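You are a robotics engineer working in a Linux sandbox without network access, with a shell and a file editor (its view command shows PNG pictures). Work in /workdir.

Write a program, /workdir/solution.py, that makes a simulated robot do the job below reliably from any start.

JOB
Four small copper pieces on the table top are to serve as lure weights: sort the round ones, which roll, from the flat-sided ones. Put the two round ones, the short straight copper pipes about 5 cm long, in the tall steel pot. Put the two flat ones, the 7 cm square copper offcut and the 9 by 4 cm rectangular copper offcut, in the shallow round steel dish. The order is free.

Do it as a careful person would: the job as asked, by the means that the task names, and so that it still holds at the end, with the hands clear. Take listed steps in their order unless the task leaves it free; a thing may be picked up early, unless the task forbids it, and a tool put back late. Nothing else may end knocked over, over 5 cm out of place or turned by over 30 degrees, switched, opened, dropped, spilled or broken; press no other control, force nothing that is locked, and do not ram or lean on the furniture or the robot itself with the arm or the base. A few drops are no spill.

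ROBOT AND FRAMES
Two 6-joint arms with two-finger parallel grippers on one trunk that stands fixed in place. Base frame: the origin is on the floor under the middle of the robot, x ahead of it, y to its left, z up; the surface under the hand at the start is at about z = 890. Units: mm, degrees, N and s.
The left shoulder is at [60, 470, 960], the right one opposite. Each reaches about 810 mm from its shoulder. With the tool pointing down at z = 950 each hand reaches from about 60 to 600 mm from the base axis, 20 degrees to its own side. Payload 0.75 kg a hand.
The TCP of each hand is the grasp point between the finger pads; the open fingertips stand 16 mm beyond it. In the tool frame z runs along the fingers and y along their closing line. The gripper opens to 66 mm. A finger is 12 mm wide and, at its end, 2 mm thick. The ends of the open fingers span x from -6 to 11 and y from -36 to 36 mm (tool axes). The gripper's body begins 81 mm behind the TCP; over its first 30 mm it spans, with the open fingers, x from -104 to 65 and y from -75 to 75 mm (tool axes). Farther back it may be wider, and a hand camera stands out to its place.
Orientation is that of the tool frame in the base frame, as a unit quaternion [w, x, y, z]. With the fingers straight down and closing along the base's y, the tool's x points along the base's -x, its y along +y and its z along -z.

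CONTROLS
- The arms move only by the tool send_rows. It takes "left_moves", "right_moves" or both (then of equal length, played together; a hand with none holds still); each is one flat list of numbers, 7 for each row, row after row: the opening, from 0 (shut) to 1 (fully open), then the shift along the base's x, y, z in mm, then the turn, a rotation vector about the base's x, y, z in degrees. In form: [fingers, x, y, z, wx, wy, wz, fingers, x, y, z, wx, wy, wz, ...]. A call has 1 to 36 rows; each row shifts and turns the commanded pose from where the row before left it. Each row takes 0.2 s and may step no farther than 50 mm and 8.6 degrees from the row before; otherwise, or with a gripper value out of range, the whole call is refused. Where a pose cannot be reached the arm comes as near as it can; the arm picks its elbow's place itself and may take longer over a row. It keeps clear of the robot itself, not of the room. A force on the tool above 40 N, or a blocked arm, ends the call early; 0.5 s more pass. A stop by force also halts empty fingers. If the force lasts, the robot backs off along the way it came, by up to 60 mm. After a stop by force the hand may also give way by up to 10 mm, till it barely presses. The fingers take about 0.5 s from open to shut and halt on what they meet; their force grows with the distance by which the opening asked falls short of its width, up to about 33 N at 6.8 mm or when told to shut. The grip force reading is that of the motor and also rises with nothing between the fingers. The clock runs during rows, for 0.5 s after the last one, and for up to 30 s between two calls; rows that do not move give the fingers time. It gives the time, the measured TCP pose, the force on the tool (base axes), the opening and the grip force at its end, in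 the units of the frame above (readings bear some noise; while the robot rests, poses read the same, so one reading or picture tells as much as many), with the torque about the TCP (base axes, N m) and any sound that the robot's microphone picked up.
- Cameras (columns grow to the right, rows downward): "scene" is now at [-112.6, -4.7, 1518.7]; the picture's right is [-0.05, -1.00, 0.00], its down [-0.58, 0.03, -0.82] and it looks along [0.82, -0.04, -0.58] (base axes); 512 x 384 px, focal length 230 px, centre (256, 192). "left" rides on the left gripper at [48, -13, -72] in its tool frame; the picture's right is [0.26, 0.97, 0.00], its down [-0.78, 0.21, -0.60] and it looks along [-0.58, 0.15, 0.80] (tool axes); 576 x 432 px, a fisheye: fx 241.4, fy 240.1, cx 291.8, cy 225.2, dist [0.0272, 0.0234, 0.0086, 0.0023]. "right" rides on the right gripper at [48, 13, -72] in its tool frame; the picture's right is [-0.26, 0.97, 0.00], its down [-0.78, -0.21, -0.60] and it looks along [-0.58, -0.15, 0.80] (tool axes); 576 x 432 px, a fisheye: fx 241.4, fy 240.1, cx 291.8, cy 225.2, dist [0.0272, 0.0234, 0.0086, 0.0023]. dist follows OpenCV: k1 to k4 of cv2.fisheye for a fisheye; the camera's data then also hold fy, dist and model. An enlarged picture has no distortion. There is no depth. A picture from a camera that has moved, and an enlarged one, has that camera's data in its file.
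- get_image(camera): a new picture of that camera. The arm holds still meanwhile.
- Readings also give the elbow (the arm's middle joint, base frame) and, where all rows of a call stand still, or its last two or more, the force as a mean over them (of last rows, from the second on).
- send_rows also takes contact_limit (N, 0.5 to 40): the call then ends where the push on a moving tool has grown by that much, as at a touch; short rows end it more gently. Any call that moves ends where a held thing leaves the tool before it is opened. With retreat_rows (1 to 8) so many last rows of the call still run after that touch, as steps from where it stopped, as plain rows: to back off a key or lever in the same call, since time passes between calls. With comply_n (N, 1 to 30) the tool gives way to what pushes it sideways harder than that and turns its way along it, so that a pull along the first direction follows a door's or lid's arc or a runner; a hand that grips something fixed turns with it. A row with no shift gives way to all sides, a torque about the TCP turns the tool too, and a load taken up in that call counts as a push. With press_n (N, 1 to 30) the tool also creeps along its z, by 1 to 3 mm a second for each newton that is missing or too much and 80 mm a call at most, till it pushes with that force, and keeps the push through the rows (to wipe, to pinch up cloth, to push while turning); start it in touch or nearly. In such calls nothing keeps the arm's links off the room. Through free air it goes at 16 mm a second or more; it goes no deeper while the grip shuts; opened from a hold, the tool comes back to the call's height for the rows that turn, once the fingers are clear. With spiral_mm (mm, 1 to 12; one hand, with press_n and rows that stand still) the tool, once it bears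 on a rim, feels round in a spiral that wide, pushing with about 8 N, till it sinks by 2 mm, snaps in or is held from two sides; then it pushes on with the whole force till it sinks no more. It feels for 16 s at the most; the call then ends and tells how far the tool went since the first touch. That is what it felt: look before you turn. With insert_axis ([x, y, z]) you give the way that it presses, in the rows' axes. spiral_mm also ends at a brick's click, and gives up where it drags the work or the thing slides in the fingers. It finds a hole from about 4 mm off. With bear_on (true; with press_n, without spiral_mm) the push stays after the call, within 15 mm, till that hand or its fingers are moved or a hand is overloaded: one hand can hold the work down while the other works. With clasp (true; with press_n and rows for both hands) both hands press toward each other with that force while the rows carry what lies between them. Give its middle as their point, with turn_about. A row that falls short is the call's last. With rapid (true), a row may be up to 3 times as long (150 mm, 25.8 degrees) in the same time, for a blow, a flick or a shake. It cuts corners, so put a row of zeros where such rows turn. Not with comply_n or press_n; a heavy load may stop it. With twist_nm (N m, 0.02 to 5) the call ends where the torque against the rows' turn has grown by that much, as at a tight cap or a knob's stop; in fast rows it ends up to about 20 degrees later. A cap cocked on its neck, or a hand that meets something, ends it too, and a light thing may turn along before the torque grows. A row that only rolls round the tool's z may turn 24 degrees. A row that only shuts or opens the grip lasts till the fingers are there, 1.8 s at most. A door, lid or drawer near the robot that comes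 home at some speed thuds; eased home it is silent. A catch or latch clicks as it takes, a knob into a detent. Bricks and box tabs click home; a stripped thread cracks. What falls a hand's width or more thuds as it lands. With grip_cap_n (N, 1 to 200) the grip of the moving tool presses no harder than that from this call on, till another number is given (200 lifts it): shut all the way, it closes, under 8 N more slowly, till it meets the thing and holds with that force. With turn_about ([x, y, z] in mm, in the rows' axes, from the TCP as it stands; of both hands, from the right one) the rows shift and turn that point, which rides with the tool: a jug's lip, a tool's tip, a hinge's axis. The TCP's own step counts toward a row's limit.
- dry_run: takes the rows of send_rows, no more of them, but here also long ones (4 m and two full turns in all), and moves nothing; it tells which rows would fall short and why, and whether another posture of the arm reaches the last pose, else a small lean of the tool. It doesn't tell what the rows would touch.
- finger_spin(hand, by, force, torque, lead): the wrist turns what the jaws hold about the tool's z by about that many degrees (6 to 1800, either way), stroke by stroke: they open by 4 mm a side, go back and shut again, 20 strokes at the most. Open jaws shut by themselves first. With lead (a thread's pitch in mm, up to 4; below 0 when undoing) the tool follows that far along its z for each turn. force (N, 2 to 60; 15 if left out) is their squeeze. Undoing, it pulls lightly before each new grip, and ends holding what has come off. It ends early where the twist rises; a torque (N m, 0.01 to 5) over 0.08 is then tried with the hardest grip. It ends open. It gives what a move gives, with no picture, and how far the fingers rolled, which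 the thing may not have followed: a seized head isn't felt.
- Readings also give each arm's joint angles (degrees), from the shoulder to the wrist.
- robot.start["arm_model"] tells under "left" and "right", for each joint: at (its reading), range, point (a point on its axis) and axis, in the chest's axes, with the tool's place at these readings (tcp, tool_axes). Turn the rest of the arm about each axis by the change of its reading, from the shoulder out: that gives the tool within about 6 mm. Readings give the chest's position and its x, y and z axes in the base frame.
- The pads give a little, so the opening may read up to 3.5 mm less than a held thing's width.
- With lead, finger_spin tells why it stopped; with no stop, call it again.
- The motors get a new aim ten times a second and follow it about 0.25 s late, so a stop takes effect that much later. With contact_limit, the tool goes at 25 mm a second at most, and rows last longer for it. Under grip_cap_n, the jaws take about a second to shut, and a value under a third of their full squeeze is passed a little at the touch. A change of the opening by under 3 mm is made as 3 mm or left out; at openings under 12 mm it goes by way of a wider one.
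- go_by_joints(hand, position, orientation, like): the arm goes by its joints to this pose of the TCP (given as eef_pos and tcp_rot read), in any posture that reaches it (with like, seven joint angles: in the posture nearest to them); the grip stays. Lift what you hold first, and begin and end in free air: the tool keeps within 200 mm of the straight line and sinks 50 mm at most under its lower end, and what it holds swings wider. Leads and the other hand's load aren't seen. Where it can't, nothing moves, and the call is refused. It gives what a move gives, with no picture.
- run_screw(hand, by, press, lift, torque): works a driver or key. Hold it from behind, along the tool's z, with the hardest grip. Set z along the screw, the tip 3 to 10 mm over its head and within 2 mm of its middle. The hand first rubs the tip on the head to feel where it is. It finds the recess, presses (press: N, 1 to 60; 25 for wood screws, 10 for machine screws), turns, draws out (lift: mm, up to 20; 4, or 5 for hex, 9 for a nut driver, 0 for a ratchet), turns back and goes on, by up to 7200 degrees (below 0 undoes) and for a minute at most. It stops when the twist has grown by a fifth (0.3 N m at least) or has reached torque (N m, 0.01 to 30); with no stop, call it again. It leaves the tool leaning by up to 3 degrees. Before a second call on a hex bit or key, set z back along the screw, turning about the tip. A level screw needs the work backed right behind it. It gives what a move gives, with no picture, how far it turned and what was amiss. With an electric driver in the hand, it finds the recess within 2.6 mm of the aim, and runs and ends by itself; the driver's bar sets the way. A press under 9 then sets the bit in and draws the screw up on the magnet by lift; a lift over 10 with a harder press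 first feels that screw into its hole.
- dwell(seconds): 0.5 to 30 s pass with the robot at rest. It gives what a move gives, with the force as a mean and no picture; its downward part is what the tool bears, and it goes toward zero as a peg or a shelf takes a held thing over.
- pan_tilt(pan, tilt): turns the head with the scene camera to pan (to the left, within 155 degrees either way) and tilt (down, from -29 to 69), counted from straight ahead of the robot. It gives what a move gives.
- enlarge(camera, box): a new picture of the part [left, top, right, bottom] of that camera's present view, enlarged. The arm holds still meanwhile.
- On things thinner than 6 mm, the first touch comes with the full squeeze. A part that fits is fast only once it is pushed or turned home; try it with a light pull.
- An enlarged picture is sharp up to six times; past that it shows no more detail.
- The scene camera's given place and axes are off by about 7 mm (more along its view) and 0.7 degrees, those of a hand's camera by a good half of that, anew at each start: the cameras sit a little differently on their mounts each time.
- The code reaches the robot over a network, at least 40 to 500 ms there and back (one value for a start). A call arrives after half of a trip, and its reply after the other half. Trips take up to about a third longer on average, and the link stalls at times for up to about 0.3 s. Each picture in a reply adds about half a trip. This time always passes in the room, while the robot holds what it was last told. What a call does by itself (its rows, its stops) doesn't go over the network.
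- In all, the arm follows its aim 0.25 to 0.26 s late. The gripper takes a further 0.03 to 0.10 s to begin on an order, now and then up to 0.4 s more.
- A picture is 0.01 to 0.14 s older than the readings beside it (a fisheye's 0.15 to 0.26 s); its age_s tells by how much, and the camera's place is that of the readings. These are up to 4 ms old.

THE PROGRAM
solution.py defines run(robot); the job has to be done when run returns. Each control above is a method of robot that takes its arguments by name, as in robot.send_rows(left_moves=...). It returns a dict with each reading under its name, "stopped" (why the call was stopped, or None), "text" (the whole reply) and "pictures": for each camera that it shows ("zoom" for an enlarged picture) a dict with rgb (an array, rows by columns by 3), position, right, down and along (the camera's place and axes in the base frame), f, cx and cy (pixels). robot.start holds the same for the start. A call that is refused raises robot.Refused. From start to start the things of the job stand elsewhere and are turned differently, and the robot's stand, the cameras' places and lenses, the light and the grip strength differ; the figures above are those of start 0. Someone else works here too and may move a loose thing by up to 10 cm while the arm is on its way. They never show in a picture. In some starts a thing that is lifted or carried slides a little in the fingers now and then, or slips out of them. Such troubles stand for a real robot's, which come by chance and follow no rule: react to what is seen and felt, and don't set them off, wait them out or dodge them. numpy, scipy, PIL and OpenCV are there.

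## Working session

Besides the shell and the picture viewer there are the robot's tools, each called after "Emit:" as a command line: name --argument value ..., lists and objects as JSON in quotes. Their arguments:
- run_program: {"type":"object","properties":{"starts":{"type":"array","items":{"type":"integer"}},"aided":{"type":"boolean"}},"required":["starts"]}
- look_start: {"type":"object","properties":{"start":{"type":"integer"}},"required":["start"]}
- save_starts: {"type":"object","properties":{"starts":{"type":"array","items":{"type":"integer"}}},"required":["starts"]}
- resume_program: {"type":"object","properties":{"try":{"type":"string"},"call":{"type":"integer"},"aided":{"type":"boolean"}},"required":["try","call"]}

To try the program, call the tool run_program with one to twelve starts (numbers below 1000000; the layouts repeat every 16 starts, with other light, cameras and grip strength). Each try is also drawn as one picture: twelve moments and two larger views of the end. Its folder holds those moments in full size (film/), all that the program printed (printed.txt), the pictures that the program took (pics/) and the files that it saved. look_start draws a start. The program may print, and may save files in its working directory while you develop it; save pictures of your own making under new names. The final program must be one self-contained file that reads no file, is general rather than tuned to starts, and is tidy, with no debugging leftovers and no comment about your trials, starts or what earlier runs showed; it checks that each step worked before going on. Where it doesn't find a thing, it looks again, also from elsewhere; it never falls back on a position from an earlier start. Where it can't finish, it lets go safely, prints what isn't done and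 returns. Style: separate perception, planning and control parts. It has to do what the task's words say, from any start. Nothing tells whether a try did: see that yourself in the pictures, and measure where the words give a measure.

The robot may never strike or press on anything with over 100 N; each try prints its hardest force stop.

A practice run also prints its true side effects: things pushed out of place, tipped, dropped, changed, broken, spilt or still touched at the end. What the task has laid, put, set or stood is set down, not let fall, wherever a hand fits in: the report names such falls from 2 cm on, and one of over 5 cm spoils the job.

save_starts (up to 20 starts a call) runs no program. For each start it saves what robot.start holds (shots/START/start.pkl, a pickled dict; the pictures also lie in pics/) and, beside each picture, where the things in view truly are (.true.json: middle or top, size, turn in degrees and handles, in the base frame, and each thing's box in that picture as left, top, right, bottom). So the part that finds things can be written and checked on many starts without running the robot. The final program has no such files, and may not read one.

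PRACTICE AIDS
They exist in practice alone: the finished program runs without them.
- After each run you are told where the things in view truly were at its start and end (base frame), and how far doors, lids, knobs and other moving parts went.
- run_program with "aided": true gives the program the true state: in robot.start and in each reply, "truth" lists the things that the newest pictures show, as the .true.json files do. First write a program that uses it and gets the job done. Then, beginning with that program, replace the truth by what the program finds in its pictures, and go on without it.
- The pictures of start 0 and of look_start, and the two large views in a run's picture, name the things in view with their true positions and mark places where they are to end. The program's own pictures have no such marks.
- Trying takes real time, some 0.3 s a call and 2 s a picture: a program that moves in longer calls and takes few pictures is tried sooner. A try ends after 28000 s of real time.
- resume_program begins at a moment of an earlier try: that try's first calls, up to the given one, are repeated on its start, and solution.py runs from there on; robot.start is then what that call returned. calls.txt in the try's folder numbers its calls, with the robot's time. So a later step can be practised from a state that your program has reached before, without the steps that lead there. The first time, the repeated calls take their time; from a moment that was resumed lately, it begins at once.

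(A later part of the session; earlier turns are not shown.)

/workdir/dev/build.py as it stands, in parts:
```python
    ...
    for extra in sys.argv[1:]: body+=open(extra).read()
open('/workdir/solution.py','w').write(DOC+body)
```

```bash
cd /workdir && cat src/fa_sheets.py src/fb_pushes.py src/g_arm.py
```

```text
# ----------------------------------------------------------------------------
# Planning: taking up a sheet and laying it down
# ----------------------------------------------------------------------------
# A sheet is too thin to pinch off the brick. It is pushed part way over the brick's front edge and
# taken by its faces, with one finger under it.
FULL_BITE, GOOD_BITE, LEAST_BITE = 22.0, 16.0, 14.0  # how far the lower finger gets under a sheet
LAYING_GAPS = (12.0, 30.0, 30.0)  # at first so narrow that the sheet cannot roll off the lower finger


def lower_finger(R):
    return -np.sign(R[2, 1])


def slanted_axes(way, slope, flip):
    """Tool axes that point some degrees below a level way, with one finger above the other."""
    return tool_axes(leaning(way, 90 - slope), flip * Z)


def scoop_lines(planner, sheet):
    """Ways for a finger to go under a sheet's overhang: each with its cost, the tip's end and the bite."""
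    brick = planner.scene.brick
    toward_arm = np.sign(np.cross(brick.R[:, 1], planner.outward(sheet.pose.p))[2])
    for azimuth, offset in lattice(span(-15, 37.5, 7.5), span(-12, 12, 6)):
        way = spin(toward_arm * azimuth) @ brick.R[:, 1]
        side = np.cross(Z, way)
        point = sheet.pose.p + side * offset
        rim = min(chord(sheet.corners, point + side * aside, -way) for aside in (-4, 4))
        cosine, sine, _ = heading(abs(azimuth))
        face = (brick.local(point)[1] + BRICK_SIZE[1] / 2 + 3.5 + TIP_HALF_WIDTH * sine) / cosine
        bite = min(rim - face, FULL_BITE)
        yield abs(offset) / 3 + abs(azimuth - 15) / 10 - 2 * bite, way, point - way * (rim - bite), bite


def sheet_scoops(planner, sheet, least_bite):
    """Moves that come down before a sheet, go under it, raise its near end and shut on it."""
    for cost, way, tip, bite in scoop_lines(planner, sheet):
        if bite < least_bite:
            continue
        over_finger = max(chord(sheet.corners, tip + np.cross(Z, way) * aside, -way) for aside in (-9, 0, 9))
        ahead = (sheet.corners - tip) @ way
        for slope, flip in lattice((26, 32), (1, -1)):
            R = slanted_axes(way, slope, flip)
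            lower = tip_of(FULL_GAP, lower_finger(R))
            under = Pose.placing(lower, tip - Z * (over_finger * np.tan(np.radians(slope - 6)) + 4.5), R)
            before = under.shifted(way * (ahead.min() - 10))
            raised = Pose.placing(lower, tip + Z, R)
            shut = Pose.placing(TIP, tip + way * (ahead.max() + 4) - R[:, 2] * ahead.max() + Z * 2, R)
            yield Move([before.shifted(Z * 55), before, under, raised, shut], [FULL_GAP] * 4 + [0.0],
                       cost + slope / 6)


def plan_scoop(planner, sheet, least_bite):
    return planner.best(sheet_scoops(planner, sheet, least_bite), ignored=sheet)


def scooped(sheet, scoop):
    """A sheet as it sits in the tool frame after a scoop."""
    under = scoop.poses[2]
    tip = under.at(tip_of(FULL_GAP, lower_finger(under.R)))
    flat = tool_axes(level(under.R[:, 2]), under.R[:, 1])
    return held(sheet, Pose.placing(TIP + Z * 3, level(tip) + Z * sheet.pose.p[2], flat))


def sheet_layings(load, middle, outward):
    """Moves that stand a held sheet on its far end, let it down on the lower finger and draw that away."""
    low, high = load.corners.min(0), load.corners.max(0)
    length = high[2] - low[2]
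    for azimuth, ahead, slope, flip in lattice(span(-40, 40, 10), (2, 6, 10), (42, 48), (1, -1)):
        way = spin(azimuth) @ outward
        foot = middle + way * (length / 2 + ahead)
        stand = Pose.placing([(low[0] + high[0]) / 2, 0, high[2]], foot + Z, slanted_axes(way, slope, flip))
        first = stand.at(TIP)
        last = first + way * ((foot - first) @ way - length + 4) + Z * (middle[2] + 8 - first[2])
        down = [Pose.placing(tip_of(gap, lower_finger(stand.R)), tip, slanted_axes(way, steep, flip))
                for gap, tip, steep in zip(LAYING_GAPS, (first, last, last - way * 10), (slope + 2, 78, 82))]
        yield Move([stand.shifted(Z * 50), stand, *down, down[-1].shifted(Z * 50)],
                   [0.0, 0.0, *LAYING_GAPS, LAYING_GAPS[-1]], abs(azimuth) / 10 + ahead / 2 + slope / 2)


def plan_dish_entry(planner, load):
    middle = level(planner.scene.vessels[DISH]) + Z * DISH.floor_z
    return planner.best(sheet_layings(load, middle, planner.outward(middle)))


def plan_sheet_rest(planner, load):
    """A move that lays a held sheet on the brick, as far as may be from the other pieces."""
    scene = planner.scene
    middles = sorted(scene.brick.at(np.outer((0, -30, 30, -55, 55), X)),
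                     key=lambda point: -min([np.linalg.norm(point - piece.pose.p) for piece in scene.pieces] + [90]))
    layings = (planner.best(sheet_layings(load, middle, planner.outward(middle))) for middle in middles)
    return next(filter(None, layings), None)
# ----------------------------------------------------------------------------
# Planning: pushing a sheet to the edge
# ----------------------------------------------------------------------------
# The shut fingertips slide on the brick, or go through the air beside it, and push the sheet's rim. The rim
# is too smooth to take a slanting push. Here places and directions are complex numbers, in the frame of the
# brick or of the sheet.
FRICTION_RADIUS = 34.0  # the lever with which friction holds a sheet against turning
LEAST_DEPTH = 13.0  # how far a sheet's centre of weight stays inside every edge
STAND_OFF = 7.0  # between the fingers and the sheet as they come down
TIP_THICKNESS = 2.2
PUSH_LENGTHS = span(3, 60, 3)


def plane(points):
    return points[..., 0] + 1j * points[..., 1]


def space(z):
    return np.array([z.real, z.imag, 0])


def apart(corners, points):
    """How far some points all lie outside one side of a convex polygon."""
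    sides = np.roll(corners, -1, -1) - corners
    offsets = (points[..., None, :] - corners[..., None]) * np.conj(sides / np.abs(sides))[..., None]
    return (-offsets.imag).min(-1).max(-1)


@dataclass
class Push:
    """The point of a sheet's rim that is pushed, the normal into the sheet, and its poses on the way; in its frame."""

    point: np.ndarray
    normal: np.ndarray
    track: list


class PushSearch:
    """Looks for the shortest series of pushes after which the arm of `taker` can scoop a sheet."""

    def __init__(self, taker, sheet):
        self.scene, self.kind = taker.scene, sheet.kind
        self.corners = plane(sheet.kind.corners)
        self.obstacles = [plane(self.scene.brick.local(other.corners))
                          for other in self.scene.pieces if other is not sheet]
        start = self.scene.brick.inverse() @ sheet.pose
        self.start = plane(start.p), plane(start.R[:, 0])
        self.list_pushes()
        self.list_goals(taker, sheet)

    def list_pushes(self):
        pushes = []
        for a, b in zip(self.corners, np.roll(self.corners, -1)):
            length = abs(b - a)
            pushes += [(a + (b - a) * at / length, 1j * (b - a) / length) for at in span(7, length - 7, 3.5)]
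        self.points, self.normals = np.array(pushes).T[..., None]
        rate = (np.conj(self.points) * self.normals).imag / FRICTION_RADIUS ** 2
        lengths = PUSH_LENGTHS / np.abs(self.normals + 1j * rate * self.points)
        angles = rate * lengths
        self.turns = np.exp(1j * angles)
        self.shifts = self.normals * lengths * np.sinc(angles / (2 * np.pi)) * np.exp(0.5j * angles)
        self.costs = 50 + PUSH_LENGTHS / 2 + np.degrees(np.abs(angles)) / 3

    def lying(self, place, facing):
        pose = Pose(space(place) + Z * SHEET_THICKNESS, spin(np.angle(facing, deg=True)))
        return Piece(self.kind, self.scene.brick @ pose)

    def list_goals(self, taker, sheet):
        """For each turn of the sheet, how far it reaches out; and the places along the edge where it can be taken."""
        self.yaws, front = span(-180, 180, 4), -0.5j * BRICK_SIZE[1]
        facings = np.exp(1j * np.radians(self.yaws))
        reaches = 40 + np.array([max(bite for *_, bite in scoop_lines(taker, self.lying(front + 40j, facing)))
                                 for facing in facings])
        self.reaches = np.min([np.interp(self.yaws + off, self.yaws, reaches, period=360) for off in (-4, 0, 4)], 0)
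        good = self.yaws[self.reaches > LEAST_DEPTH + FULL_BITE]
        self.turns_left = np.abs(wrap(self.yaws[:, None] - good)).min(1)
        self.alongs = span(-100, 100, 10)
        facing = facings[self.reaches.argmax()]
        scoops = [taker.best(sheet_scoops(taker, self.lying(front + along + 20j, facing), 18), ignored=sheet)
                  for along in self.alongs]
        good = self.alongs[[scoop is not None and taker.strain(scoop.poses) < 6 for scoop in scoops]]
        self.slides_left = np.abs(self.alongs[:, None] - good).min(1, initial=1000)

    def way_left(self, places, facings):
        """About how many millimetres of pushing are left, and how far a finger would get under the sheet."""
        yaws, depths = np.angle(facings, deg=True), places.imag + BRICK_SIZE[1] / 2
        bites = np.minimum(np.interp(yaws, self.yaws, self.reaches) - depths, FULL_BITE + 2)
        slides = np.interp(places.real, self.alongs, self.slides_left)
        turns = np.interp(yaws, self.yaws, self.turns_left)
        return np.maximum(depths - 18, 0) + 2 * turns + slides, np.where(slides > 0, 0, bites)

    def within(self, places):
        return np.minimum(BRICK_SIZE[0] / 2 - np.abs(places.real), BRICK_SIZE[1] / 2 - np.abs(places.imag))

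    def room(self, places, facings):
        corners = places[..., None] + facings[..., None] * self.corners
        return np.min([np.maximum(apart(corners, other), apart(other, corners)) for other in self.obstacles]
                      + [np.full(places.shape, np.inf)], 0)

    def expand(self, place, facing):
        """The poses that each push leads through, and what it costs to go that far; infinite where it cannot be done."""
        places, facings = place + facing * self.shifts, facing * self.turns
        landing = place + facing * (self.points - self.normals * (STAND_OFF + TIP_THICKNESS))
        tips = np.hstack([landing, places + facings * (self.points - self.normals * TIP_THICKNESS)])
        within = self.within(tips)
        footing = np.min([np.where(within[:, :1] > 0, within - 4, -within - 8)]
                         + [apart(other, tips[..., None]) - 8 for other in self.obstacles], 0)
        footing = np.minimum.accumulate(footing, 1)[:, 1:]
        free = ((footing > 0) & (self.within(places) >= min(LEAST_DEPTH, self.within(place)))
                & (self.room(places, facings) >= min(5, self.room(np.array(place), np.array(facing)))))
        costs = self.costs + 4 * np.maximum(5 - footing, 0)
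        return places, facings, np.where(np.logical_and.accumulate(free, 1), costs, np.inf)

    def plans(self):
        """Series of pushes, each with the sheet as it lies before it, and their costs; the cheapest first."""
        beam, done = [(0.0, *self.start, ())], []
        for _ in range(6):
            places, facings, costs = map(np.array, zip(*(self.expand(place, facing) for _, place, facing, _ in beam)))
            costs += np.array([node[0] for node in beam])[:, None, None]
            left, bites = self.way_left(places, facings)

            def spread(scores, count):
                chosen = {}
                for flat in np.argsort(scores, None)[:min(np.isfinite(scores).sum(), 100 * count)]:
                    at = np.unravel_index(flat, scores.shape)
                    cell = np.round(places[at] / 8), round(np.angle(facings[at], deg=True) / 10)
                    chosen.setdefault(cell, (at, beam[at[0]][3] + ((*beam[at[0]][1:3], *at[1:]),)))
                return list(chosen.values())[:count]

            totals = np.where(bites > 19, costs + 6 * (FULL_BITE + 2 - bites), np.inf)
            done += [(totals[at], steps) for at, steps in spread(totals, 20)]
            beam = [(costs[at], places[at], facings[at], steps) for at, steps in spread(costs + 2 * left, 60)]
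            if not beam:
                break
        return [(cost, [(self.lying(place, facing), self.push(*push)) for place, facing, *push in steps])
                for cost, steps in sorted(done, key=lambda plan: plan[0])]

    def push(self, index, last):
        track = [Pose(space(self.shifts[index, step]), spin(np.angle(self.turns[index, step], deg=True)))
                 for step in range(last % 4, last + 1, 4)]
        return Push(space(self.points[index, 0]), space(self.normals[index, 0]), track)


def plan_push(planner, sheet, push, ignored=None):
    """A move that sets the shut fingertips down beside a sheet and leads them, flat against its rim, along a push."""
    moves, along_rim = [], np.cross(Z, push.normal)
    for lean, over_sheet, flip in lattice((0, 15, -15, 30, -30), (0, 10, 20), (1, -1)):
        R = turn(over_sheet * along_rim) @ tool_axes(leaning(along_rim, lean), flip * push.normal)
        foot = TIP - X * TIP_HALF_WIDTH * np.sign(np.round(R[2, 0], 3))
        touch = Pose.placing(foot, push.point - push.normal * TIP_THICKNESS + Z * (1 + abs(lean) / 30), R)
        landing = touch.shifted(-push.normal * STAND_OFF)
        poses = [landing.shifted(Z * 50), landing, touch, *(pose @ touch for pose in push.track)]
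        moves.append(Move([sheet.pose @ pose for pose in poses], [0.0] * len(poses), abs(lean) / 3 + over_sheet / 2))
    return planner.best(moves, ignored=ignored or sheet)


def choose_pusher(planners, lying, push, sheet):
    moves = {side: plan_push(planner, lying, push, sheet) for side, planner in planners.items()}
    return min(filter(moves.get, moves), key=lambda side: moves[side].cost, default=None)


def plan_shift(planners, taker):
    """The side, the sheet and the push that begin the best series for any sheet on the brick, or None."""
    plans = [(cost, sheet, steps) for sheet in taker.scene.sheets if sheet.pose.p[2] > BRICK_Z
             for cost, steps in PushSearch(taker, sheet).plans()]
    for _, sheet, steps in sorted(plans, key=lambda plan: plan[0]):
        lying, push = steps[-1]
        end = Piece(sheet.kind, lying.pose @ push.track[-1])
        if (taker.best(sheet_scoops(taker, end, GOOD_BITE + 2), ignored=sheet)
                and all(choose_pusher(planners, *step, sheet) for step in steps)):
            log("  series", len(steps), "cost %.0f" % _)
            return choose_pusher(planners, *steps[0], sheet), sheet, steps[0][1]
    return None
# ----------------------------------------------------------------------------
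# Control: one arm
# ----------------------------------------------------------------------------
class Link:
    """The robot, with its newest readings."""

    def __init__(self, robot):
        self.robot = robot
        self.readings = dict(robot.start)

    def call(self, name, **arguments):
        try:
            reply = getattr(self.robot, name)(**arguments)
        except self.robot.Refused as refusal:
            raise Trouble(f"{name} was refused: {refusal}") from refusal
        self.readings.update(reply)
        return reply

    def picture(self, camera):
        return View(self.call("get_image", camera=camera)["pictures"][camera])

    def enlarged(self, camera, box):
        return View(self.call("enlarge", camera=camera, box=[float(v) for v in box])["pictures"]["zoom"])


def eased(length, speed):
    """Shares of a way, one for each row, that start and end softly."""
    count = int(np.ceil(length / (speed * 0.2)))
    if count < 2:
        return np.array([0.75, 1.0])
    halvings = max(2, int(np.ceil(np.log2(length / count / 2.5))))
    steps = np.r_[0.5, np.ones(count - 1), 0.5 ** np.arange(1, halvings + 1)]
    return np.cumsum(steps) / steps.sum()


class Arm:
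    """Moves the true tool along paths, leading each joint by what its friction holds back."""

    def __init__(self, link, side):
        self.link, self.side = link, side
        self.kin = Kinematics(link.robot.start, side)
        self.gap = FULL_GAP
        self.lead = np.zeros(6)

    def reading(self, name):
        return self.link.readings[f"{self.side}_{name}"]

    @property
    def q(self):
        return self.kin.joints(self.reading("joint angles"))

    @property
    def pose(self):
        return self.kin.true_pose(self.q)

    @property
    def width(self):
        return self.reading("gripper_width")

    def friction(self, q):
        """How far each joint trails its command while it moves slowly."""
        load = np.abs(self.kin.loads(q))
        return np.array([0.18, 0.55 + 0.75 * load[1], 0.2 + 0.2 * load[2], 0.2, 0.2, 0.2])

    def send(self, rows):
        """Plays rows; returns why the robot stopped, if it did."""
        for first in range(0, len(rows), 36):
            moves = [float(value) for row in rows[first:first + 36] for value in row]
            stopped = self.link.call("send_rows", **{f"{self.side}_moves": moves})["stopped"]
            if stopped:
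                self.lead = np.zeros(6)
                return stopped
        return None

    def attempt(self, path, gaps, free):
        start = reached = self.q
        command = self.kin.motor_pose(start + self.lead)
        lead = np.zeros(6) if free else self.lead
        way, rows = np.zeros(6), []
        for q, gap in zip(path, gaps):
            moves = np.abs(q - reached) > 0.08
            way = np.where(moves, np.sign(q - reached), way)
            reached = np.where(moves, q, reached)
            lead = np.where(moves, way * self.friction(q), lead)
            goal = self.kin.motor_pose(q + lead)
            twist = command.twist_to(goal)
            parts = int(max(np.linalg.norm(twist[:3]) / 48, np.linalg.norm(twist[3:]) / 8.3)) + 1
            rows += [[gap / FULL_GAP, *(twist / parts)]] * parts
            command = goal
        stopped = self.send(rows + [[gaps[-1] / FULL_GAP, 0, 0, 0, 0, 0, 0]])
        if not stopped:
            self.lead = path[-1] + lead - self.q
            if free:
                friction = self.friction(self.q)
                sliding = (np.abs(self.q - start) > 0.5) & (way * (self.q - start) > 0)
                self.lead = np.where(sliding, way * friction, np.clip(self.lead, -friction, friction))
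        return stopped

    def play(self, path, gaps=None, free=True):
        """Runs through joint angles, one set a row; `free` says that the tool touches nothing at the end.

        In a stretched arm, friction alone can trip the stop on force; only then does the move go on.
        """
        gaps = gaps or [self.gap] * len(path)
        for _ in range(4):
            stopped = self.attempt(path, gaps, free)
            if not stopped:
                self.gap = gaps[-1]
                return
            done = np.linalg.norm(np.array(path) - self.q, axis=1).argmin()
            path, gaps, self.gap = path[done:], gaps[done:], gaps[done]
            log("  STOP", stopped[:90], self.q.round(), self.reading("contact_force"))
            if "force" not in stopped or self.kin.elbow_bend(self.q) > EASY_ELBOW_BEND:
                break
        raise Trouble(stopped)

    def follow(self, poses, gaps=None, speed=100, free=True):
        """Moves the tool straight from each pose to the next, the fingers from each gap to the next."""
        stations = list(zip(poses, gaps or [self.gap] * len(poses)))
        path, row_gaps = [], []
        for (start, gap), (goal, next_gap) in zip(stations, stations[1:]):
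            twist = start.twist_to(goal)
            length = max(np.linalg.norm(twist[:3]), 2.5 * np.linalg.norm(twist[3:]), abs(next_gap - gap) / 2)
            steps = max(1, abs(next_gap - gap) // 6)  # the fingers cannot make smaller steps
            for share in eased(length, speed):
                path.append(self.kin.solve(start.twisted(share * twist)))
                row_gaps.append(gap + (next_gap - gap) * round(share * steps) / steps)
        self.play(path, row_gaps, free)

    def line(self, goal, speed=100):
        self.follow([self.pose, goal], speed=speed)

    def swing(self, end, speed):
        """Moves all joints evenly to some angles."""
        start, twist = self.q, self.pose.twist_to(self.kin.true_pose(end))
        length = max(np.linalg.norm(twist[:3]), 4.5 * np.linalg.norm(twist[3:]), 4 * np.abs(end - start).max())
        self.play([start + share * (end - start) for share in eased(length, speed)])

    def settle(self, goal, within=1.5, tries=4):
        """Works the fingertips onto their goal; returns how far off they stay."""
        for _ in range(tries):
            if np.linalg.norm(self.pose.at(TIP) - goal.at(TIP)) < within:
                break
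            q, end = self.q, self.kin.solve(goal)
            log("    settle", self.pose.at(TIP) - goal.at(TIP), "dq", (100 * (q - end)).round(), "fr", (100 * self.friction(q)).round())
            self.play([q + share * (end - q) for share in (0.5, 0.85, 1)])
        return np.linalg.norm(self.pose.at(TIP) - goal.at(TIP))

    def grip(self, gap):
        if gap != self.gap:
            self.gap = gap
            stopped = self.send([[gap / FULL_GAP, 0, 0, 0, 0, 0, 0]] * 2)
            if stopped:
                raise Trouble(stopped)
```

```bash
cd /workdir && cat src/h_hand.py src/i_job.py
```

```text
# ----------------------------------------------------------------------------
# Control: an arm that is guided by its camera
# ----------------------------------------------------------------------------
CALIBRATION_VIEWS = ((110, 15, 0), (70, 30, 35), (70, 10, -35), (90, 15, 0), (60, 25, -15), (60, 15, 20))  # height, lean, azimuth
SEARCH_VIEWS = ((90, 0, 0), (90, 10, 30), (90, 10, -30))
WIDTH_TOLERANCE = 5.0
PRESS_DEPTH = 7.0  # how far below the brick's top the soft arm is told to go, to stay in touch with it


def needed(move, name):
    if move is None:
        raise Trouble(f"the {name} is out of reach")
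    return move


class Hand(Arm):
    """Knows where it truly is and what it holds."""

    def __init__(self, link, side, lookout):
        super().__init__(link, side)
        self.lookout = lookout
        start = link.robot.start
        w, *xyz = start[f"{side}_tcp_rot"]
        tool = Pose(np.array(start[f"{side}_eef_pos"]), Rotation.from_quat([*xyz, w]).as_matrix())
        self.first_view = View(start["pictures"][side])
        self.mount = tool.inverse() @ self.first_view.pose
        self.home = Pose(np.array([300, np.copysign(400, self.kin.shoulder[1]), 1130]), tool_axes(-Z, Y))
        self.calibrated = False
        self.load = None
        self.missed = []
        self.way_out = []  # poses that lead away from what the hand is working on

    @property
    def scene(self):
        return self.lookout.scene

    @property
    def planner(self):
        return Planner(self.kin, self.scene)

    def take(self, load, open_gap):
        """Books the load of the fingers that have just shut, or opens them again if their width does not fit it."""
        log("  take", self.width, self.reading("grasp_force"))
        if abs(self.width - load.kind.thickness) > WIDTH_TOLERANCE:
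            self.grip(open_gap)
            raise Trouble(f"the fingers did not shut on the {load.kind.name}")
        self.load = load

    def check_load(self):
        log("  load", self.width, self.reading("grasp_force"))
        if self.width < self.load.kind.thickness - WIDTH_TOLERANCE:
            name, self.load = self.load.kind.name, None
            raise Trouble(f"the {name} is no longer in the hand")

    def travel(self, goal):
        for q in self.planner.route(self.q, goal, self.gap, self.load):
            self.swing(q, 120 if self.load else 180)
        log("  at", self.side, self.pose.at(TIP), "q", self.q.round(), "F", self.reading("contact_force"))

    def back_out(self):
        poses, self.way_out = self.way_out, []
        if poses:
            self.follow([self.pose, *poses], speed=70)

    def park(self):
        if np.linalg.norm(self.pose.p - self.home.p) > 30:
            if self.scene:
                self.travel(self.home)
            else:
                self.swing(self.kin.solve(self.home), 180)
        if not self.load:
            self.grip(FULL_GAP)

    def view(self):
        view = self.link.picture(self.side).placed(self.pose @ self.mount)
        for body in (finger_points(self.width, 1), finger_points(self.width, -1), self.load and self.load.hull):
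            if body is not None:
                view.hide(self.pose.at(body))
        view.blind = cv2.dilate(view.blind, np.ones((9, 9), np.uint8))
        return view

    def locate(self, view, q):
        """Corrects the kinematics by a picture of the brick that was taken at some joint angles."""
        before = self.kin.true_pose(q)
        found = locate_camera(view.placed(before @ self.mount), self.lookout.reference, self.scene.brick,
                              self.scene.covered, rough=self.kin.last_seen is None)
        if found is None:
            log("  no fix")
            return False
        camera, information = found
        tool = camera @ self.mount.inverse()
        lever = np.eye(6)
        lever[:3, 3:] = np.radians(np.cross(np.eye(3), tool.p - camera.p)).T
        log("  fix", tool.at(TIP) - before.at(TIP), before.twist_to(tool)[3:])
        return self.kin.learn(q, tool, lever @ np.linalg.inv(information) @ lever.T)

    def look(self):
        """A picture from the hand, placed by what it shows of the brick."""
        view = self.view()
        self.locate(view, self.q)
        return view.placed(self.pose @ self.mount)

    def calibrate(self):
        """Learns where the fingers and the camera truly are."""
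        if self.calibrated:
            return
        views, waiting, mount, located = [self.first_view], [], None, 0
        for height, lean, azimuth in CALIBRATION_VIEWS:
            pose = self.planner.viewpoint(self.scene.brick.p, height, lean, azimuth)
            if pose is None or located >= 3:
                continue
            self.travel(pose)
            views.append(self.view())
            waiting.append((views[-1], self.q))
            mount = mount or locate_mount(views, self.mount, self.width)
            if mount:
                self.mount = mount
                located += sum(self.locate(*entry) for entry in waiting)
                waiting = []
        if located < 2:
            raise Trouble(f"the {self.side} hand cannot tell where it is")
        self.calibrated = True

    def sight(self, piece, leniency):
        """Where a piece lies now, by the hand camera, or None if it is not near its place."""
        edges = Edges(self.look())
        tone = brick_tone(edges, self.scene.brick)
        half = np.abs(piece.kind.hull).max() + 30
        found = find_pieces(edges, piece.kind, tone, piece.pose.p - Z * piece.kind.rise, (half, half), 1, leniency)
        if found:
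            log("  sight %.2f" % found[0][0], found[0][1].pose.p - piece.pose.p, piece.pose.twist_to(found[0][1].pose)[5].round())
        else:
            log("  not sighted %.2f" % edges.support(piece.kind.shape, piece.pose))
        return found[0][1].pose if found else None

    def miss(self, name, point):
        """Asks for a new survey, unless the last one has borne out a place where the hand camera saw nothing."""
        if all(np.linalg.norm(point - other) > 4 for other in self.missed):
            self.missed.append(point)
            raise Trouble(f"the {name} is not where it was")

    def approach(self, piece, plan):
        """Goes to the start of a move on a piece, looks at the piece again and plans by what it sees."""
        self.calibrate()
        self.travel(needed(plan(self.planner, piece), piece.kind.name).poses[0])
        seen = self.sight(piece, leniency=0.18)
        if seen and np.linalg.norm(seen.p - piece.pose.p) < 6:
            piece.pose = seen
        else:
            self.miss(piece.kind.name, piece.pose.p)
        move = needed(plan(self.planner, piece), piece.kind.name)
        if np.linalg.norm(self.pose.twist_to(move.poses[0])) > 12:
            self.travel(move.poses[0])
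        self.grip(move.gaps[0])
        self.way_out = [move.poses[0]]
        return move

    def approach_vessel(self, vessel, plan):
        """Brings the load to the start of a move into a vessel, and aims by where the hand camera sees its rim."""
        expected = self.scene.vessels[vessel]
        move = needed(plan(self.planner, self.load), vessel.name)
        self.travel(move.poses[0])
        self.check_load()
        rim = fit_rim(self.view(), vessel, expected)
        log("  rim", vessel.name, None if rim is None else rim - expected)
        if rim is None:
            self.miss(vessel.name, expected)
            return move
        return replace(move, poses=[pose.shifted(level(rim - expected)) for pose in move.poses])

    def reach(self, goal, speed=50, look=False):
        self.line(goal, speed)
        if look:
            self.look()
        miss = self.settle(goal)
        log("  reach miss %.1f" % miss, self.pose.at(TIP) - goal.at(TIP), "F", self.reading("contact_force"))
        if miss > 5:
            raise Trouble("the hand does not get to its place")


# ----------------------------------------------------------------------------
# Control: the steps of the job
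# ----------------------------------------------------------------------------
def pick_pipe(hand, pipe):
    grasp = hand.approach(pipe, plan_pipe_grasp)
    hand.reach(grasp.poses[1])
    hand.grip(0.0)
    hand.take(held(pipe, grasp.poses[1]), grasp.gaps[1])
    hand.scene.pipes.remove(pipe)
    hand.back_out()
    hand.check_load()


def put_in_pot(hand):
    entry = hand.approach_vessel(POT, plan_pot_entry)
    hand.way_out = [entry.poses[0]]
    hand.line(entry.poses[1], 60)
    hand.settle(entry.poses[1], 4, 2)
    log("  in pot", hand.pose.at(TIP), hand.pose.at(TIP) - entry.poses[1].at(TIP), "F", hand.reading("contact_force"))
    hand.check_load()
    hand.grip(entry.gaps[1])
    hand.load = None
    hand.back_out()


def push_sheet(hand, sheet, push):
    _, landing, *poses = hand.approach(sheet, lambda planner, piece: plan_push(planner, piece, push)).poses
    hand.reach(landing.shifted(Z * 6))
    pressed = [pose.shifted(-Z * PRESS_DEPTH) for pose in (landing, *poses)]
    try:
        hand.follow([hand.pose, pressed[0]], speed=30, free=False)
        log("  landed", hand.pose.at(TIP) - landing.at(TIP), "F", hand.reading("contact_force"))
        hand.follow(pressed, speed=30, free=False)
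        short = level(poses[-1].at(TIP) - hand.pose.at(TIP))
        log("  pressed", -short, "F", hand.reading("contact_force"))
        if np.linalg.norm(short) > 2.5:
            hand.follow([pressed[-1], pressed[-1].shifted(0.9 * short)], speed=15, free=False)
            log("  pressed", hand.pose.at(TIP) - poses[-1].at(TIP), "F", hand.reading("contact_force"))
    finally:
        hand.way_out = [hand.pose.shifted(Z * 8), hand.pose.shifted(Z * 45)]
    hand.back_out()


def scoop_sheet(hand, sheet):
    scoop = hand.approach(sheet, lambda planner, piece: plan_scoop(planner, piece, LEAST_BITE))
    above, before, under, raised, shut = scoop.poses
    hand.reach(before, look=True)
    hand.way_out = [before, above]
    hand.reach(under, 30, look=True)
    hand.follow([under, raised, shut], scoop.gaps[2:], 25)
    hand.settle(shut, 4, 1)
    hand.take(scooped(sheet, scoop), FULL_GAP)
    hand.way_out = [shut.shifted(Z * 40)]
    hand.scene.sheets.remove(sheet)
    hand.back_out()
    left_behind = hand.sight(sheet, leniency=0.0)
    if left_behind and np.linalg.norm(left_behind.p - sheet.pose.p) < 25:
        raise Trouble(f"the {sheet.kind.name} seems to lie on the brick still")


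def lay_sheet(hand, laying):
    hand.way_out = [laying.poses[0]]
    hand.line(laying.poses[1], 50)
    log("  stand", hand.pose.at(TIP) - laying.poses[1].at(TIP), "F", hand.reading("contact_force"))
    hand.load = None
    hand.follow(laying.poses[1:-1], laying.gaps[1:-1], 35)
    log("  laid", hand.pose.at(TIP) - laying.poses[-2].at(TIP), "F", hand.reading("contact_force"))
    hand.way_out = [laying.poses[-1]]
    hand.back_out()


def put_in_dish(hand):
    lay_sheet(hand, hand.approach_vessel(DISH, plan_dish_entry))


def set_down(hand, taker=None):
    """Lays the load back on the brick; a pipe so that the arm of the planner `taker` can have it."""
    if hand.load.kind is PIPE:
        rest = needed(plan_pipe_rest(hand.planner, hand.load, taker), "brick")
        hand.travel(rest.poses[0])
        hand.way_out = [rest.poses[0]]
        hand.reach(rest.poses[1], look=True)
        hand.grip(rest.gaps[1])
        hand.load = None
        hand.back_out()
    else:
        laying = needed(plan_sheet_rest(hand.planner, hand.load), "brick")
        hand.travel(laying.poses[0])
        lay_sheet(hand, laying)


def views_into_pot(hand):
    """Pictures from where the hand is, and then from right above the pot."""
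    yield hand.view()
    hand.calibrate()
    move = plan_pot_view(hand.planner, hand.mount)
    if move:
        hand.grip(move.gaps[0])
        hand.travel(move.poses[0])
        yield hand.view()


def views_of(hand, target):
    """Pictures of a place from the hand camera, each from another side."""
    hand.calibrate()
    for height, lean, azimuth in SEARCH_VIEWS:
        pose = hand.planner.viewpoint(target, height, lean, azimuth)
        if pose:
            hand.travel(pose)
            yield hand.look()
# ----------------------------------------------------------------------------
# The job
# ----------------------------------------------------------------------------
PIPE_COUNT = 2
MOST_STEPS, MOST_REPEATS = 45, 5
LEAST_COPPER_GAIN = 150  # square millimetres that a sheet adds to the dish, even on top of the other


class Job:
    def __init__(self, robot):
        link = Link(robot)
        self.lookout = Lookout(link)
        self.hands = {side: Hand(link, side, self.lookout) for side in ("left", "right")}
        self.wanted = Counter([*[PIPE.name] * PIPE_COUNT, *SHEET_CORNERS])
        self.lost = Counter()  # wanted pieces that the last search did not turn up
        self.last_taken = None

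    @property
    def planners(self):
        return {side: hand.planner for side, hand in self.hands.items()}

    @property
    def carrier(self):
        return next((hand for hand in self.hands.values() if hand.load), None)

    def take_stock(self):
        """Clears the view, surveys the scene and books what the last step has done."""
        for hand in self.hands.values():
            hand.back_out()
            hand.park()
        before, scene = self.lookout.scene, self.lookout.survey()
        log("survey brick", scene.brick.p, "%.1f" % yaw_of(scene.brick.R[:, 0]), "pot", scene.vessels[POT], "dish", scene.vessels[DISH], scene.copper_in_dish)
        if self.last_taken in SHEET_CORNERS and scene.copper_in_dish > before.copper_in_dish + LEAST_COPPER_GAIN:
            self.wanted -= Counter([self.last_taken])
        self.lookout.find_on_brick(self.wanted)
        if not self.carrier:
            self.lookout.find_strays(self.wanted)
        elif self.carrier.load.kind.name in (sheet.kind.name for sheet in scene.sheets):
            self.carrier.load = None

    def check_pot(self, hand):
        """Books a pipe if the hand camera shows more of them in the pot than are booked."""
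        booked, expected = PIPE_COUNT - self.wanted[PIPE.name], self.lookout.scene.vessels[POT]
        for view in views_into_pot(hand):
            rim = fit_rim(view, POT, expected)
            log("  POTVIEW", None if rim is None else count_pipes(view, rim), keep=None)
            log(keep=(view, "pot", expected, booked))
            if rim is not None and count_pipes(view, rim) > booked:
                self.wanted -= Counter([PIPE.name])
                break
        log("  pot", booked, "->", PIPE_COUNT - self.wanted[PIPE.name])

    def deliver(self, hand):
        self.last_taken = hand.load.kind.name
        if hand.load.kind is not PIPE:
            put_in_dish(hand)
        elif plan_pot_entry(hand.planner, hand.load):
            put_in_pot(hand)
            self.check_pot(hand)
        else:
            set_down(hand, next(other.planner for other in self.hands.values() if other is not hand))

    def advance(self):
        """Does the next thing that can be done with the pieces in sight; False if there is none."""
        scene, planners = self.lookout.scene, self.planners
        for pipe in scene.pipes:
            side = choose_picker(planners, pipe)
            if side:
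                log("PIPE", side)
                pick_pipe(self.hands[side], pipe)
                self.deliver(self.hands[side])
                return True
        taker = self.nearest_hand(scene.vessels[DISH])
        for sheet in scene.sheets:
            if sheet.pose.p[2] > BRICK_Z and plan_scoop(taker.planner, sheet, GOOD_BITE):
                log("SCOOP", sheet.kind.name, scene.brick.local(sheet.pose.p))
                scoop_sheet(taker, sheet)
                self.deliver(taker)
                return True
        shift = plan_shift(planners, taker.planner)
        if shift:
            side, sheet, push = shift
            log("SHIFT", len(push.track), side, sheet.kind.name, sheet.pose.p, "->", (sheet.pose @ push.track[-1]).p, "%.0f" % yaw_of((sheet.pose @ push.track[-1]).R[:, 0]))
            push_sheet(self.hands[side], sheet, push)
        return shift is not None

    def nearest_hand(self, point):
        return min(self.hands.values(), key=lambda hand: np.linalg.norm(hand.kin.shoulder - point))

    def search(self):
        """Looks for missing pieces with the hand cameras: in the pot, then on and around the brick."""
        scene = self.lookout.scene
        for _ in range(scene.missing(self.wanted)[PIPE.name]):
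            hand = self.nearest_hand(scene.vessels[POT])
            self.check_pot(hand)
            hand.park()
        for hand in self.hands.values():
            if scene.missing(self.wanted):
                for view in views_of(hand, scene.brick.p):
                    log("SEARCH brick")
                    self.lookout.add_pieces(view, scene.brick.p, self.wanted)
                    self.lookout.add_pieces(view, scene.brick.p - Z * BRICK_SIZE[2], self.wanted)
                hand.park()

    def step(self):
        self.take_stock()
        if self.carrier:
            self.deliver(self.carrier)
        elif self.lookout.scene.missing(self.wanted) != self.lost or not self.advance():
            self.search()
            self.lost = self.lookout.scene.missing(self.wanted)
            if self.wanted and not self.advance():
                raise Trouble("no piece that is left can be found and reached")

    def finish(self):
        """Sets down what is still held, draws the hands back and tells what is left undone."""
        for hand in self.hands.values():
            for action in (hand.back_out, lambda: hand.load and set_down(hand), hand.back_out, hand.park):
                try:
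                    action()
                except Trouble as trouble:
                    print(f"Trouble with the {hand.side} hand: {trouble}")
        for name in self.wanted.elements():
            print(f"Not done: a {name} is not known to be in the {(POT if name == PIPE.name else DISH).name}.")
        if not self.wanted:
            print("Done: both pipes are in the pot and both offcuts in the dish.")

    def run(self):
        troubles = Counter()
        for _ in range(MOST_STEPS):
            try:
                self.step()
            except (Trouble, ValueError) as trouble:  # a ValueError comes from a fit that finds no hold in a picture
                log(__import__("traceback").format_exc() if isinstance(trouble, ValueError) else "")
                print("Trouble:", trouble)
                log("Trouble:", trouble)
                troubles[str(trouble)] += 1
            if not self.wanted or max(troubles.values(), default=0) >= MOST_REPEATS:
                break
        self.finish()


def run(robot):
    Job(robot).run()
```

```bash
cd /workdir && ls runs | tail -14 && sed -n 1,45p runs/025_start1608/log.txt | cut -c1-200; ls runs/025_start1608 runs/025_start1608/film; sed -n '/^1[56][0-9] /p' runs/025_start1600/log.txt | cut -c1-200
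```

```text
024_start98
024_start99
025_start1600
025_start1601
025_start1602
025_start1603
025_start1604
025_start1605
025_start1606
025_start1607
025_start1608
025_start1609
025_start1610
025_start1611
  7 survey brick [298.9  42.4 922. ] -90.0 pot [ 449.2   70.4 1005. ] dish [ 338.9 -177.9  932. ] 0
  7   find pipe False 1.29 [276.3  73.2 930.5] 151 922.0
  7   find pipe False 1.24 [306.7 -44.3 930.5] 56 922.0
  7   find square offcut False 1.35 [264.7  59.5 923. ] -120 922.0
  7   find rectangular offcut False 1.30 [299.2 -37.8 923. ] -125 922.0
  7 PIPE left
  8   at left [ 287.4   59.8 1006.6] q [-61.  12.  82.  -0.  71.  -0.] F [-8.1, 12.5, -4.3]
  9   fix [-3.6 -0.5  3.4] [-1.2 -1.4 -0.5]
 10   at left [285.5  50.7 975.8] q [-70.  11.  95.  26.  57. -56.] F [5.7, -15.7, 1.3]
 11   fix [ 0.2 -0.1  1. ] [ 0.2 -0.4  0.1]
 12   at left [ 301.9   63.4 1004.7] q [-55.  20.  71.  -8.  84.  40.] F [-10.2, 12.5, -5.7]
 13   fix [-1.   0.1 -1.4] [-0.1  0.2 -0. ]
 14   at left [275.   76.4 967.8] q [-61.  22.  74.   1.  87. -32.] F [-6.3, 9.5, -2.0]
 15   fix [ 0.6 -0.9  1.1] [ 0.  -0.1 -0.2]
 15   sight 1.17 [ 0.2 -0.2  0. ] 0.0
 17     settle [0.8 1.1 2.7] dq [ 20. -48.  22. -10.  -7.  29.] fr [ 18. 110.  35.  20.  20.  20.]
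 18     settle [ 0.2 -1.9  1.4] dq [-10. -18.   2.   0. -47.  -1.] fr [ 18. 111.  35.  20.  20.  20.]
 19   reach miss 1.0 [ 0.5 -0.8 -0.2] F [-2.3, 1.8, 2.0]
 20   take 14.6 22.4
 21   load 14.6 22.0
 23   at left [ 444.    75.3 1024.7] q [-45.  34.  46.  -1.  88.   0.] F [-4.6, 3.4, 0.8]
 23   load 14.4 21.9
 24   rim pot None
 24 
 24 Trouble: the pot is not where it was
 25   at left [ 295.3  401.2 1127.6] q [-16. -18.  93.  -0. 105. -17.] F [11.6, -4.5, 7.3]
 29 survey brick [298.8  42.3 922. ] -90.0 pot [ 458.2  120.1 1005. ] dish [ 338.9 -177.9  932. ] 0
 29   find pipe False 1.19 [306.5 -44.1 930.5] 57 922.0
 29   find square offcut False 1.43 [264.9  60.1 923. ] -120 922.0
 29   find rectangular offcut False 1.30 [299.1 -37.8 923. ] -125 922.0
 30   at left [ 450.  125. 1019.] q [-41.  30.  52.  -1.  91.   0.] F [-16.2, 14.1, -6.3]
 30   load 14.4 21.6
 31   rim pot [ 3.7  0.1 -1.2]
 32   in pot [465.9 119.3 951.4] [-0.5  3.1 -1.4] F [0.6, -1.8, 5.1]
 32   load 14.4 22.4
 35   POTVIEW 1
 35   pot 0 -> 1
 36   at left [ 296.8  400.7 1123.8] q [-16. -18.  93.  -0. 105. -17.] F [10.8, -4.2, 6.6]
 41 survey brick [298.8  42.3 922. ] -89.9 pot [ 458.2  120.1 1005. ] dish [ 338.9 -177.9  932. ] 0
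 41   find pipe False 1.18 [306.4 -44.1 930.5] 57 922.0
 41   find square offcut False 1.43 [264.9  60.1 923. ] -120 922.0
 41   find rectangular offcut False 1.30 [299.1 -37.8 923. ] -125 922.0
 41 PIPE left
 42   at left [312.7 -31.1 954.3] q [-56.  41.  48. -19.  86.  67.] F [-15.0, 20.5, -5.9]
 43   fix [-0.5  1.  -0.7] [ 0.1  0.4 -0. ]
runs/025_start1608:
calls.txt
film
film.png
keep_035_pot.pkl
keep_057_pot.pkl
log.txt
pics
printed.txt
solution.py

runs/025_start1608/film:
00_0s.png
01_21s.png
02_46s.png
03_68s.png
04_92s.png
05_112s.png
06_147s.png
07_185s.png
08_237s.png
09_282s.png
10_322s.png
11_369s.png
150   at left [ 299.3  400.1 1122.3] q [-19. -23.  98.   1. 101. -22.] F [9.8, -5.6, 6.4]
155 survey brick [399.8  48.3 922. ] -90.4 pot [ 620.8  -29.5 1005. ] dish [ 437.1 -171.8  932. ] 3097
155   find square offcut False 1.46 [358.4 125.6 923. ] 111 922.0
155 SCOOP square offcut [-77. -42.   1.]
156   at right [319.2 128.  976.5] q [ 83.  46.  54. -65.  67.  -0.] F [-2.2, -12.0, 2.3]
157   fix [-0.7 -0.5 -0.4] [0.  0.2 0. ]
157   sight 1.43 [ 0.1 -0.3  0. ] -0.0
158   at right [317.8 127.5 991.5] q [ 83.  45.  53. -65.  68.   0.] F [1.0, -4.1, -7.7]
160   fix [ 0.3 -0.2  1.2] [ 0.  0. -0.]
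160     settle [-0.2 -1.8  3. ] dq [ -2. -77.  92. -15. -21.  38.] fr [ 18. 126.  36.  20.  20.  20.]
161     settle [-0.2 -1.6 -1.7] dq [ -2. -27.  82. -15. -21.  28.] fr [ 18. 127.  36.  20.  20.  20.]
162   reach miss 0.7 [ 0.  -0.  -0.7] F [-1.8, -16.1, 2.3]
164   fix [-0.5 -0.  -0.5] [-0.   0.1  0.1]
164     settle [ 1.  -0.7 -3.5] dq [ -9.  34.  -7.   3.   7. -30.] fr [ 18. 129.  37.  20.  20.  20.]
165     settle [-0.8  1.  -2. ] dq [ 11.  44. -47.   3.  17. -20.] fr [ 18. 129.  37.  20.  20.  20.]
166     settle [-0.7  1.6  3.9] dq [ 11.  -6. -47.  -7.   7.  10.] fr [ 18. 129.  37.  20.  20.  20.]
167     settle [ 0.8 -0.9 -1.3] dq [ -9.  -6.  33.  -7. -13.  20.] fr [ 18. 129.  37.  20.  20.  20.]
168   reach miss 5.3 [0.7 0.5 5.2] F [-3.3, -19.3, -3.5]
168 
168 Trouble: the hand does not get to its place
```

```bash
cd /workdir && python3 dev/build.py final && awk 'length>120 {print FILENAME": "FNR": "length}' solution.py; python3 -m pyflakes solution.py 2>&1 | head; python3 - <<'E'
import ast,re,collections
s=open('/workdir/solution.py').read(); t=ast.parse(s)
names=collections.Counter(re.findall(r'[A-Za-z_]\w*',re.sub(r'""".*?"""|#.*','',s,flags=re.S) if 0 else s))
for n in ast.walk(t):
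    if isinstance(n,(ast.FunctionDef,ast.ClassDef)) and names[n.name]<2: print('unused',n.name)
    if isinstance(n,ast.Name) and isinstance(n.ctx,ast.Store) and names[n.id]<2: print('unused var',n.id,n.lineno)
    if isinstance(n,ast.Attribute) and isinstance(n.ctx,ast.Store) and names[n.attr]<2: print('unused attr',n.attr,n.lineno)
for f in ast.walk(t):
    if isinstance(f,ast.FunctionDef):
        st={n.id for n in ast.walk(f) if isinstance(n,ast.Name) and isinstance(n.ctx,ast.Store)}|{a.arg for a in f.args.args}
        ld={n.id for n in ast.walk(f) if isinstance(n,ast.Name) and isinstance(n.ctx,ast.Load)}
        u=st-ld-{'_','self'}
        if u: print(f.name,u)
E
wc -l solution.py; grep -n 'log' solution.py
```

```text
python3.13: No module named pyflakes
unused __matmul__
2092 solution.py
303:    return np.log(rgb + 12) @ np.array([[0.3, 2.5, 0.5], [0.5, -2.5, 0.5], [0.2, 0, -1]], np.float32)
359:    return scale * np.sign(errors) * np.sqrt(np.log1p((errors / scale) ** 2))
641:    greys = [blur(np.log(view.rgb.mean(-1) + 10), 0.8) for view in views]
674:    green = np.log(sample(view.rgb[..., 1].copy(), view.project(grid)) + 10)
844:                log("  find", piece.kind.name, piece.kind in SHEETS[1::2], "%.2f" % score, piece.pose.p, "%.0f" % yaw_of(piece.pose.R[:, 0]), ground)
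1422:        return places, facings, np.where(np.logical_and.accumulate(free, 1), costs, np.inf)
1481:            log("  series", len(steps), "cost %.0f" % _)
1516:    halvings = max(2, int(np.ceil(np.log2(length / count / 2.5))))
1597:            log("  STOP", stopped[:90], self.q.round(), self.reading("contact_force"))
1630:            log("    settle", self.pose.at(TIP) - goal.at(TIP), "dq", (100 * (q - end)).round(), "fr", (100 * self.friction(q)).round())
1684:        log("  take", self.width, self.reading("grasp_force"))
1691:        log("  load", self.width, self.reading("grasp_force"))
1699:        log("  at", self.side, self.pose.at(TIP), "q", self.q.round(), "F", self.reading("contact_force"))
1729:            log("  no fix")
1735:        log("  fix", tool.at(TIP) - before.at(TIP), before.twist_to(tool)[3:])
1772:            log("  sight %.2f" % found[0][0], found[0][1].pose.p - piece.pose.p, piece.pose.twist_to(found[0][1].pose)[5].round())
1774:            log("  not sighted %.2f" % edges.support(piece.kind.shape, piece.pose))
1806:        log("  rim", vessel.name, None if rim is None else rim - expected)
1817:        log("  reach miss %.1f" % miss, self.pose.at(TIP) - goal.at(TIP), "F", self.reading("contact_force"))
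1840:    log("  in pot", hand.pose.at(TIP), hand.pose.at(TIP) - entry.poses[1].at(TIP), "F", hand.reading("contact_force"))
1853:        log("  landed", hand.pose.at(TIP) - landing.at(TIP), "F", hand.reading("contact_force"))
1856:        log("  pressed", -short, "F", hand.reading("contact_force"))
1859:            log("  pressed", hand.pose.at(TIP) - poses[-1].at(TIP), "F", hand.reading("contact_force"))
1885:    log("  stand", hand.pose.at(TIP) - laying.poses[1].at(TIP), "F", hand.reading("contact_force"))
1888:    log("  laid", hand.pose.at(TIP) - laying.poses[-2].at(TIP), "F", hand.reading("contact_force"))
1965:        log("survey brick", scene.brick.p, "%.1f" % yaw_of(scene.brick.R[:, 0]), "pot", scene.vessels[POT], "dish", scene.vessels[DISH], scene.copper_in_dish)
1979:            log("  POTVIEW", None if rim is None else count_pipes(view, rim), keep=None)
1980:            log(keep=(view, "pot", expected, booked))
1984:        log("  pot", booked, "->", PIPE_COUNT - self.wanted[PIPE.name])
2002:                log("PIPE", side)
2009:                log("SCOOP", sheet.kind.name, scene.brick.local(sheet.pose.p))
2016:            log("SHIFT", len(push.track), side, sheet.kind.name, sheet.pose.p, "->", (sheet.pose @ push.track[-1]).p, "%.0f" % yaw_of((sheet.pose @ push.track[-1]).R[:, 0]))
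2033:                    log("SEARCH brick")
2067:                log(__import__("traceback").format_exc() if isinstance(trouble, ValueError) else "")
2069:                log("Trouble:", trouble)
2081:_L=[None]; _F=open('log.txt','w')
2086:    if r.get('stopped') or 'thud' in r.get('text','') or 'sound' in r.get('text',''): log('TEXT',r.get('stopped'),'|',[l for l in r['text'].split(chr(10)) if 'thud' in l or 'sound' in l])
2089:def log(*a,keep=None):Traceback (most recent call last):
  File "/workdir/dev/build.py", line 9, in <module>
    body='\n'.join(l for i,l in enumerate(lines) if i not in drop); compile(body,'s','exec')
                                                                    ~~~~~~~^^^^^^^^^^^^^^^^^
  File "s", line 1756
    else:
    ^^^^
IndentationError: expected an indented block after 'if' statement on line 1755
```

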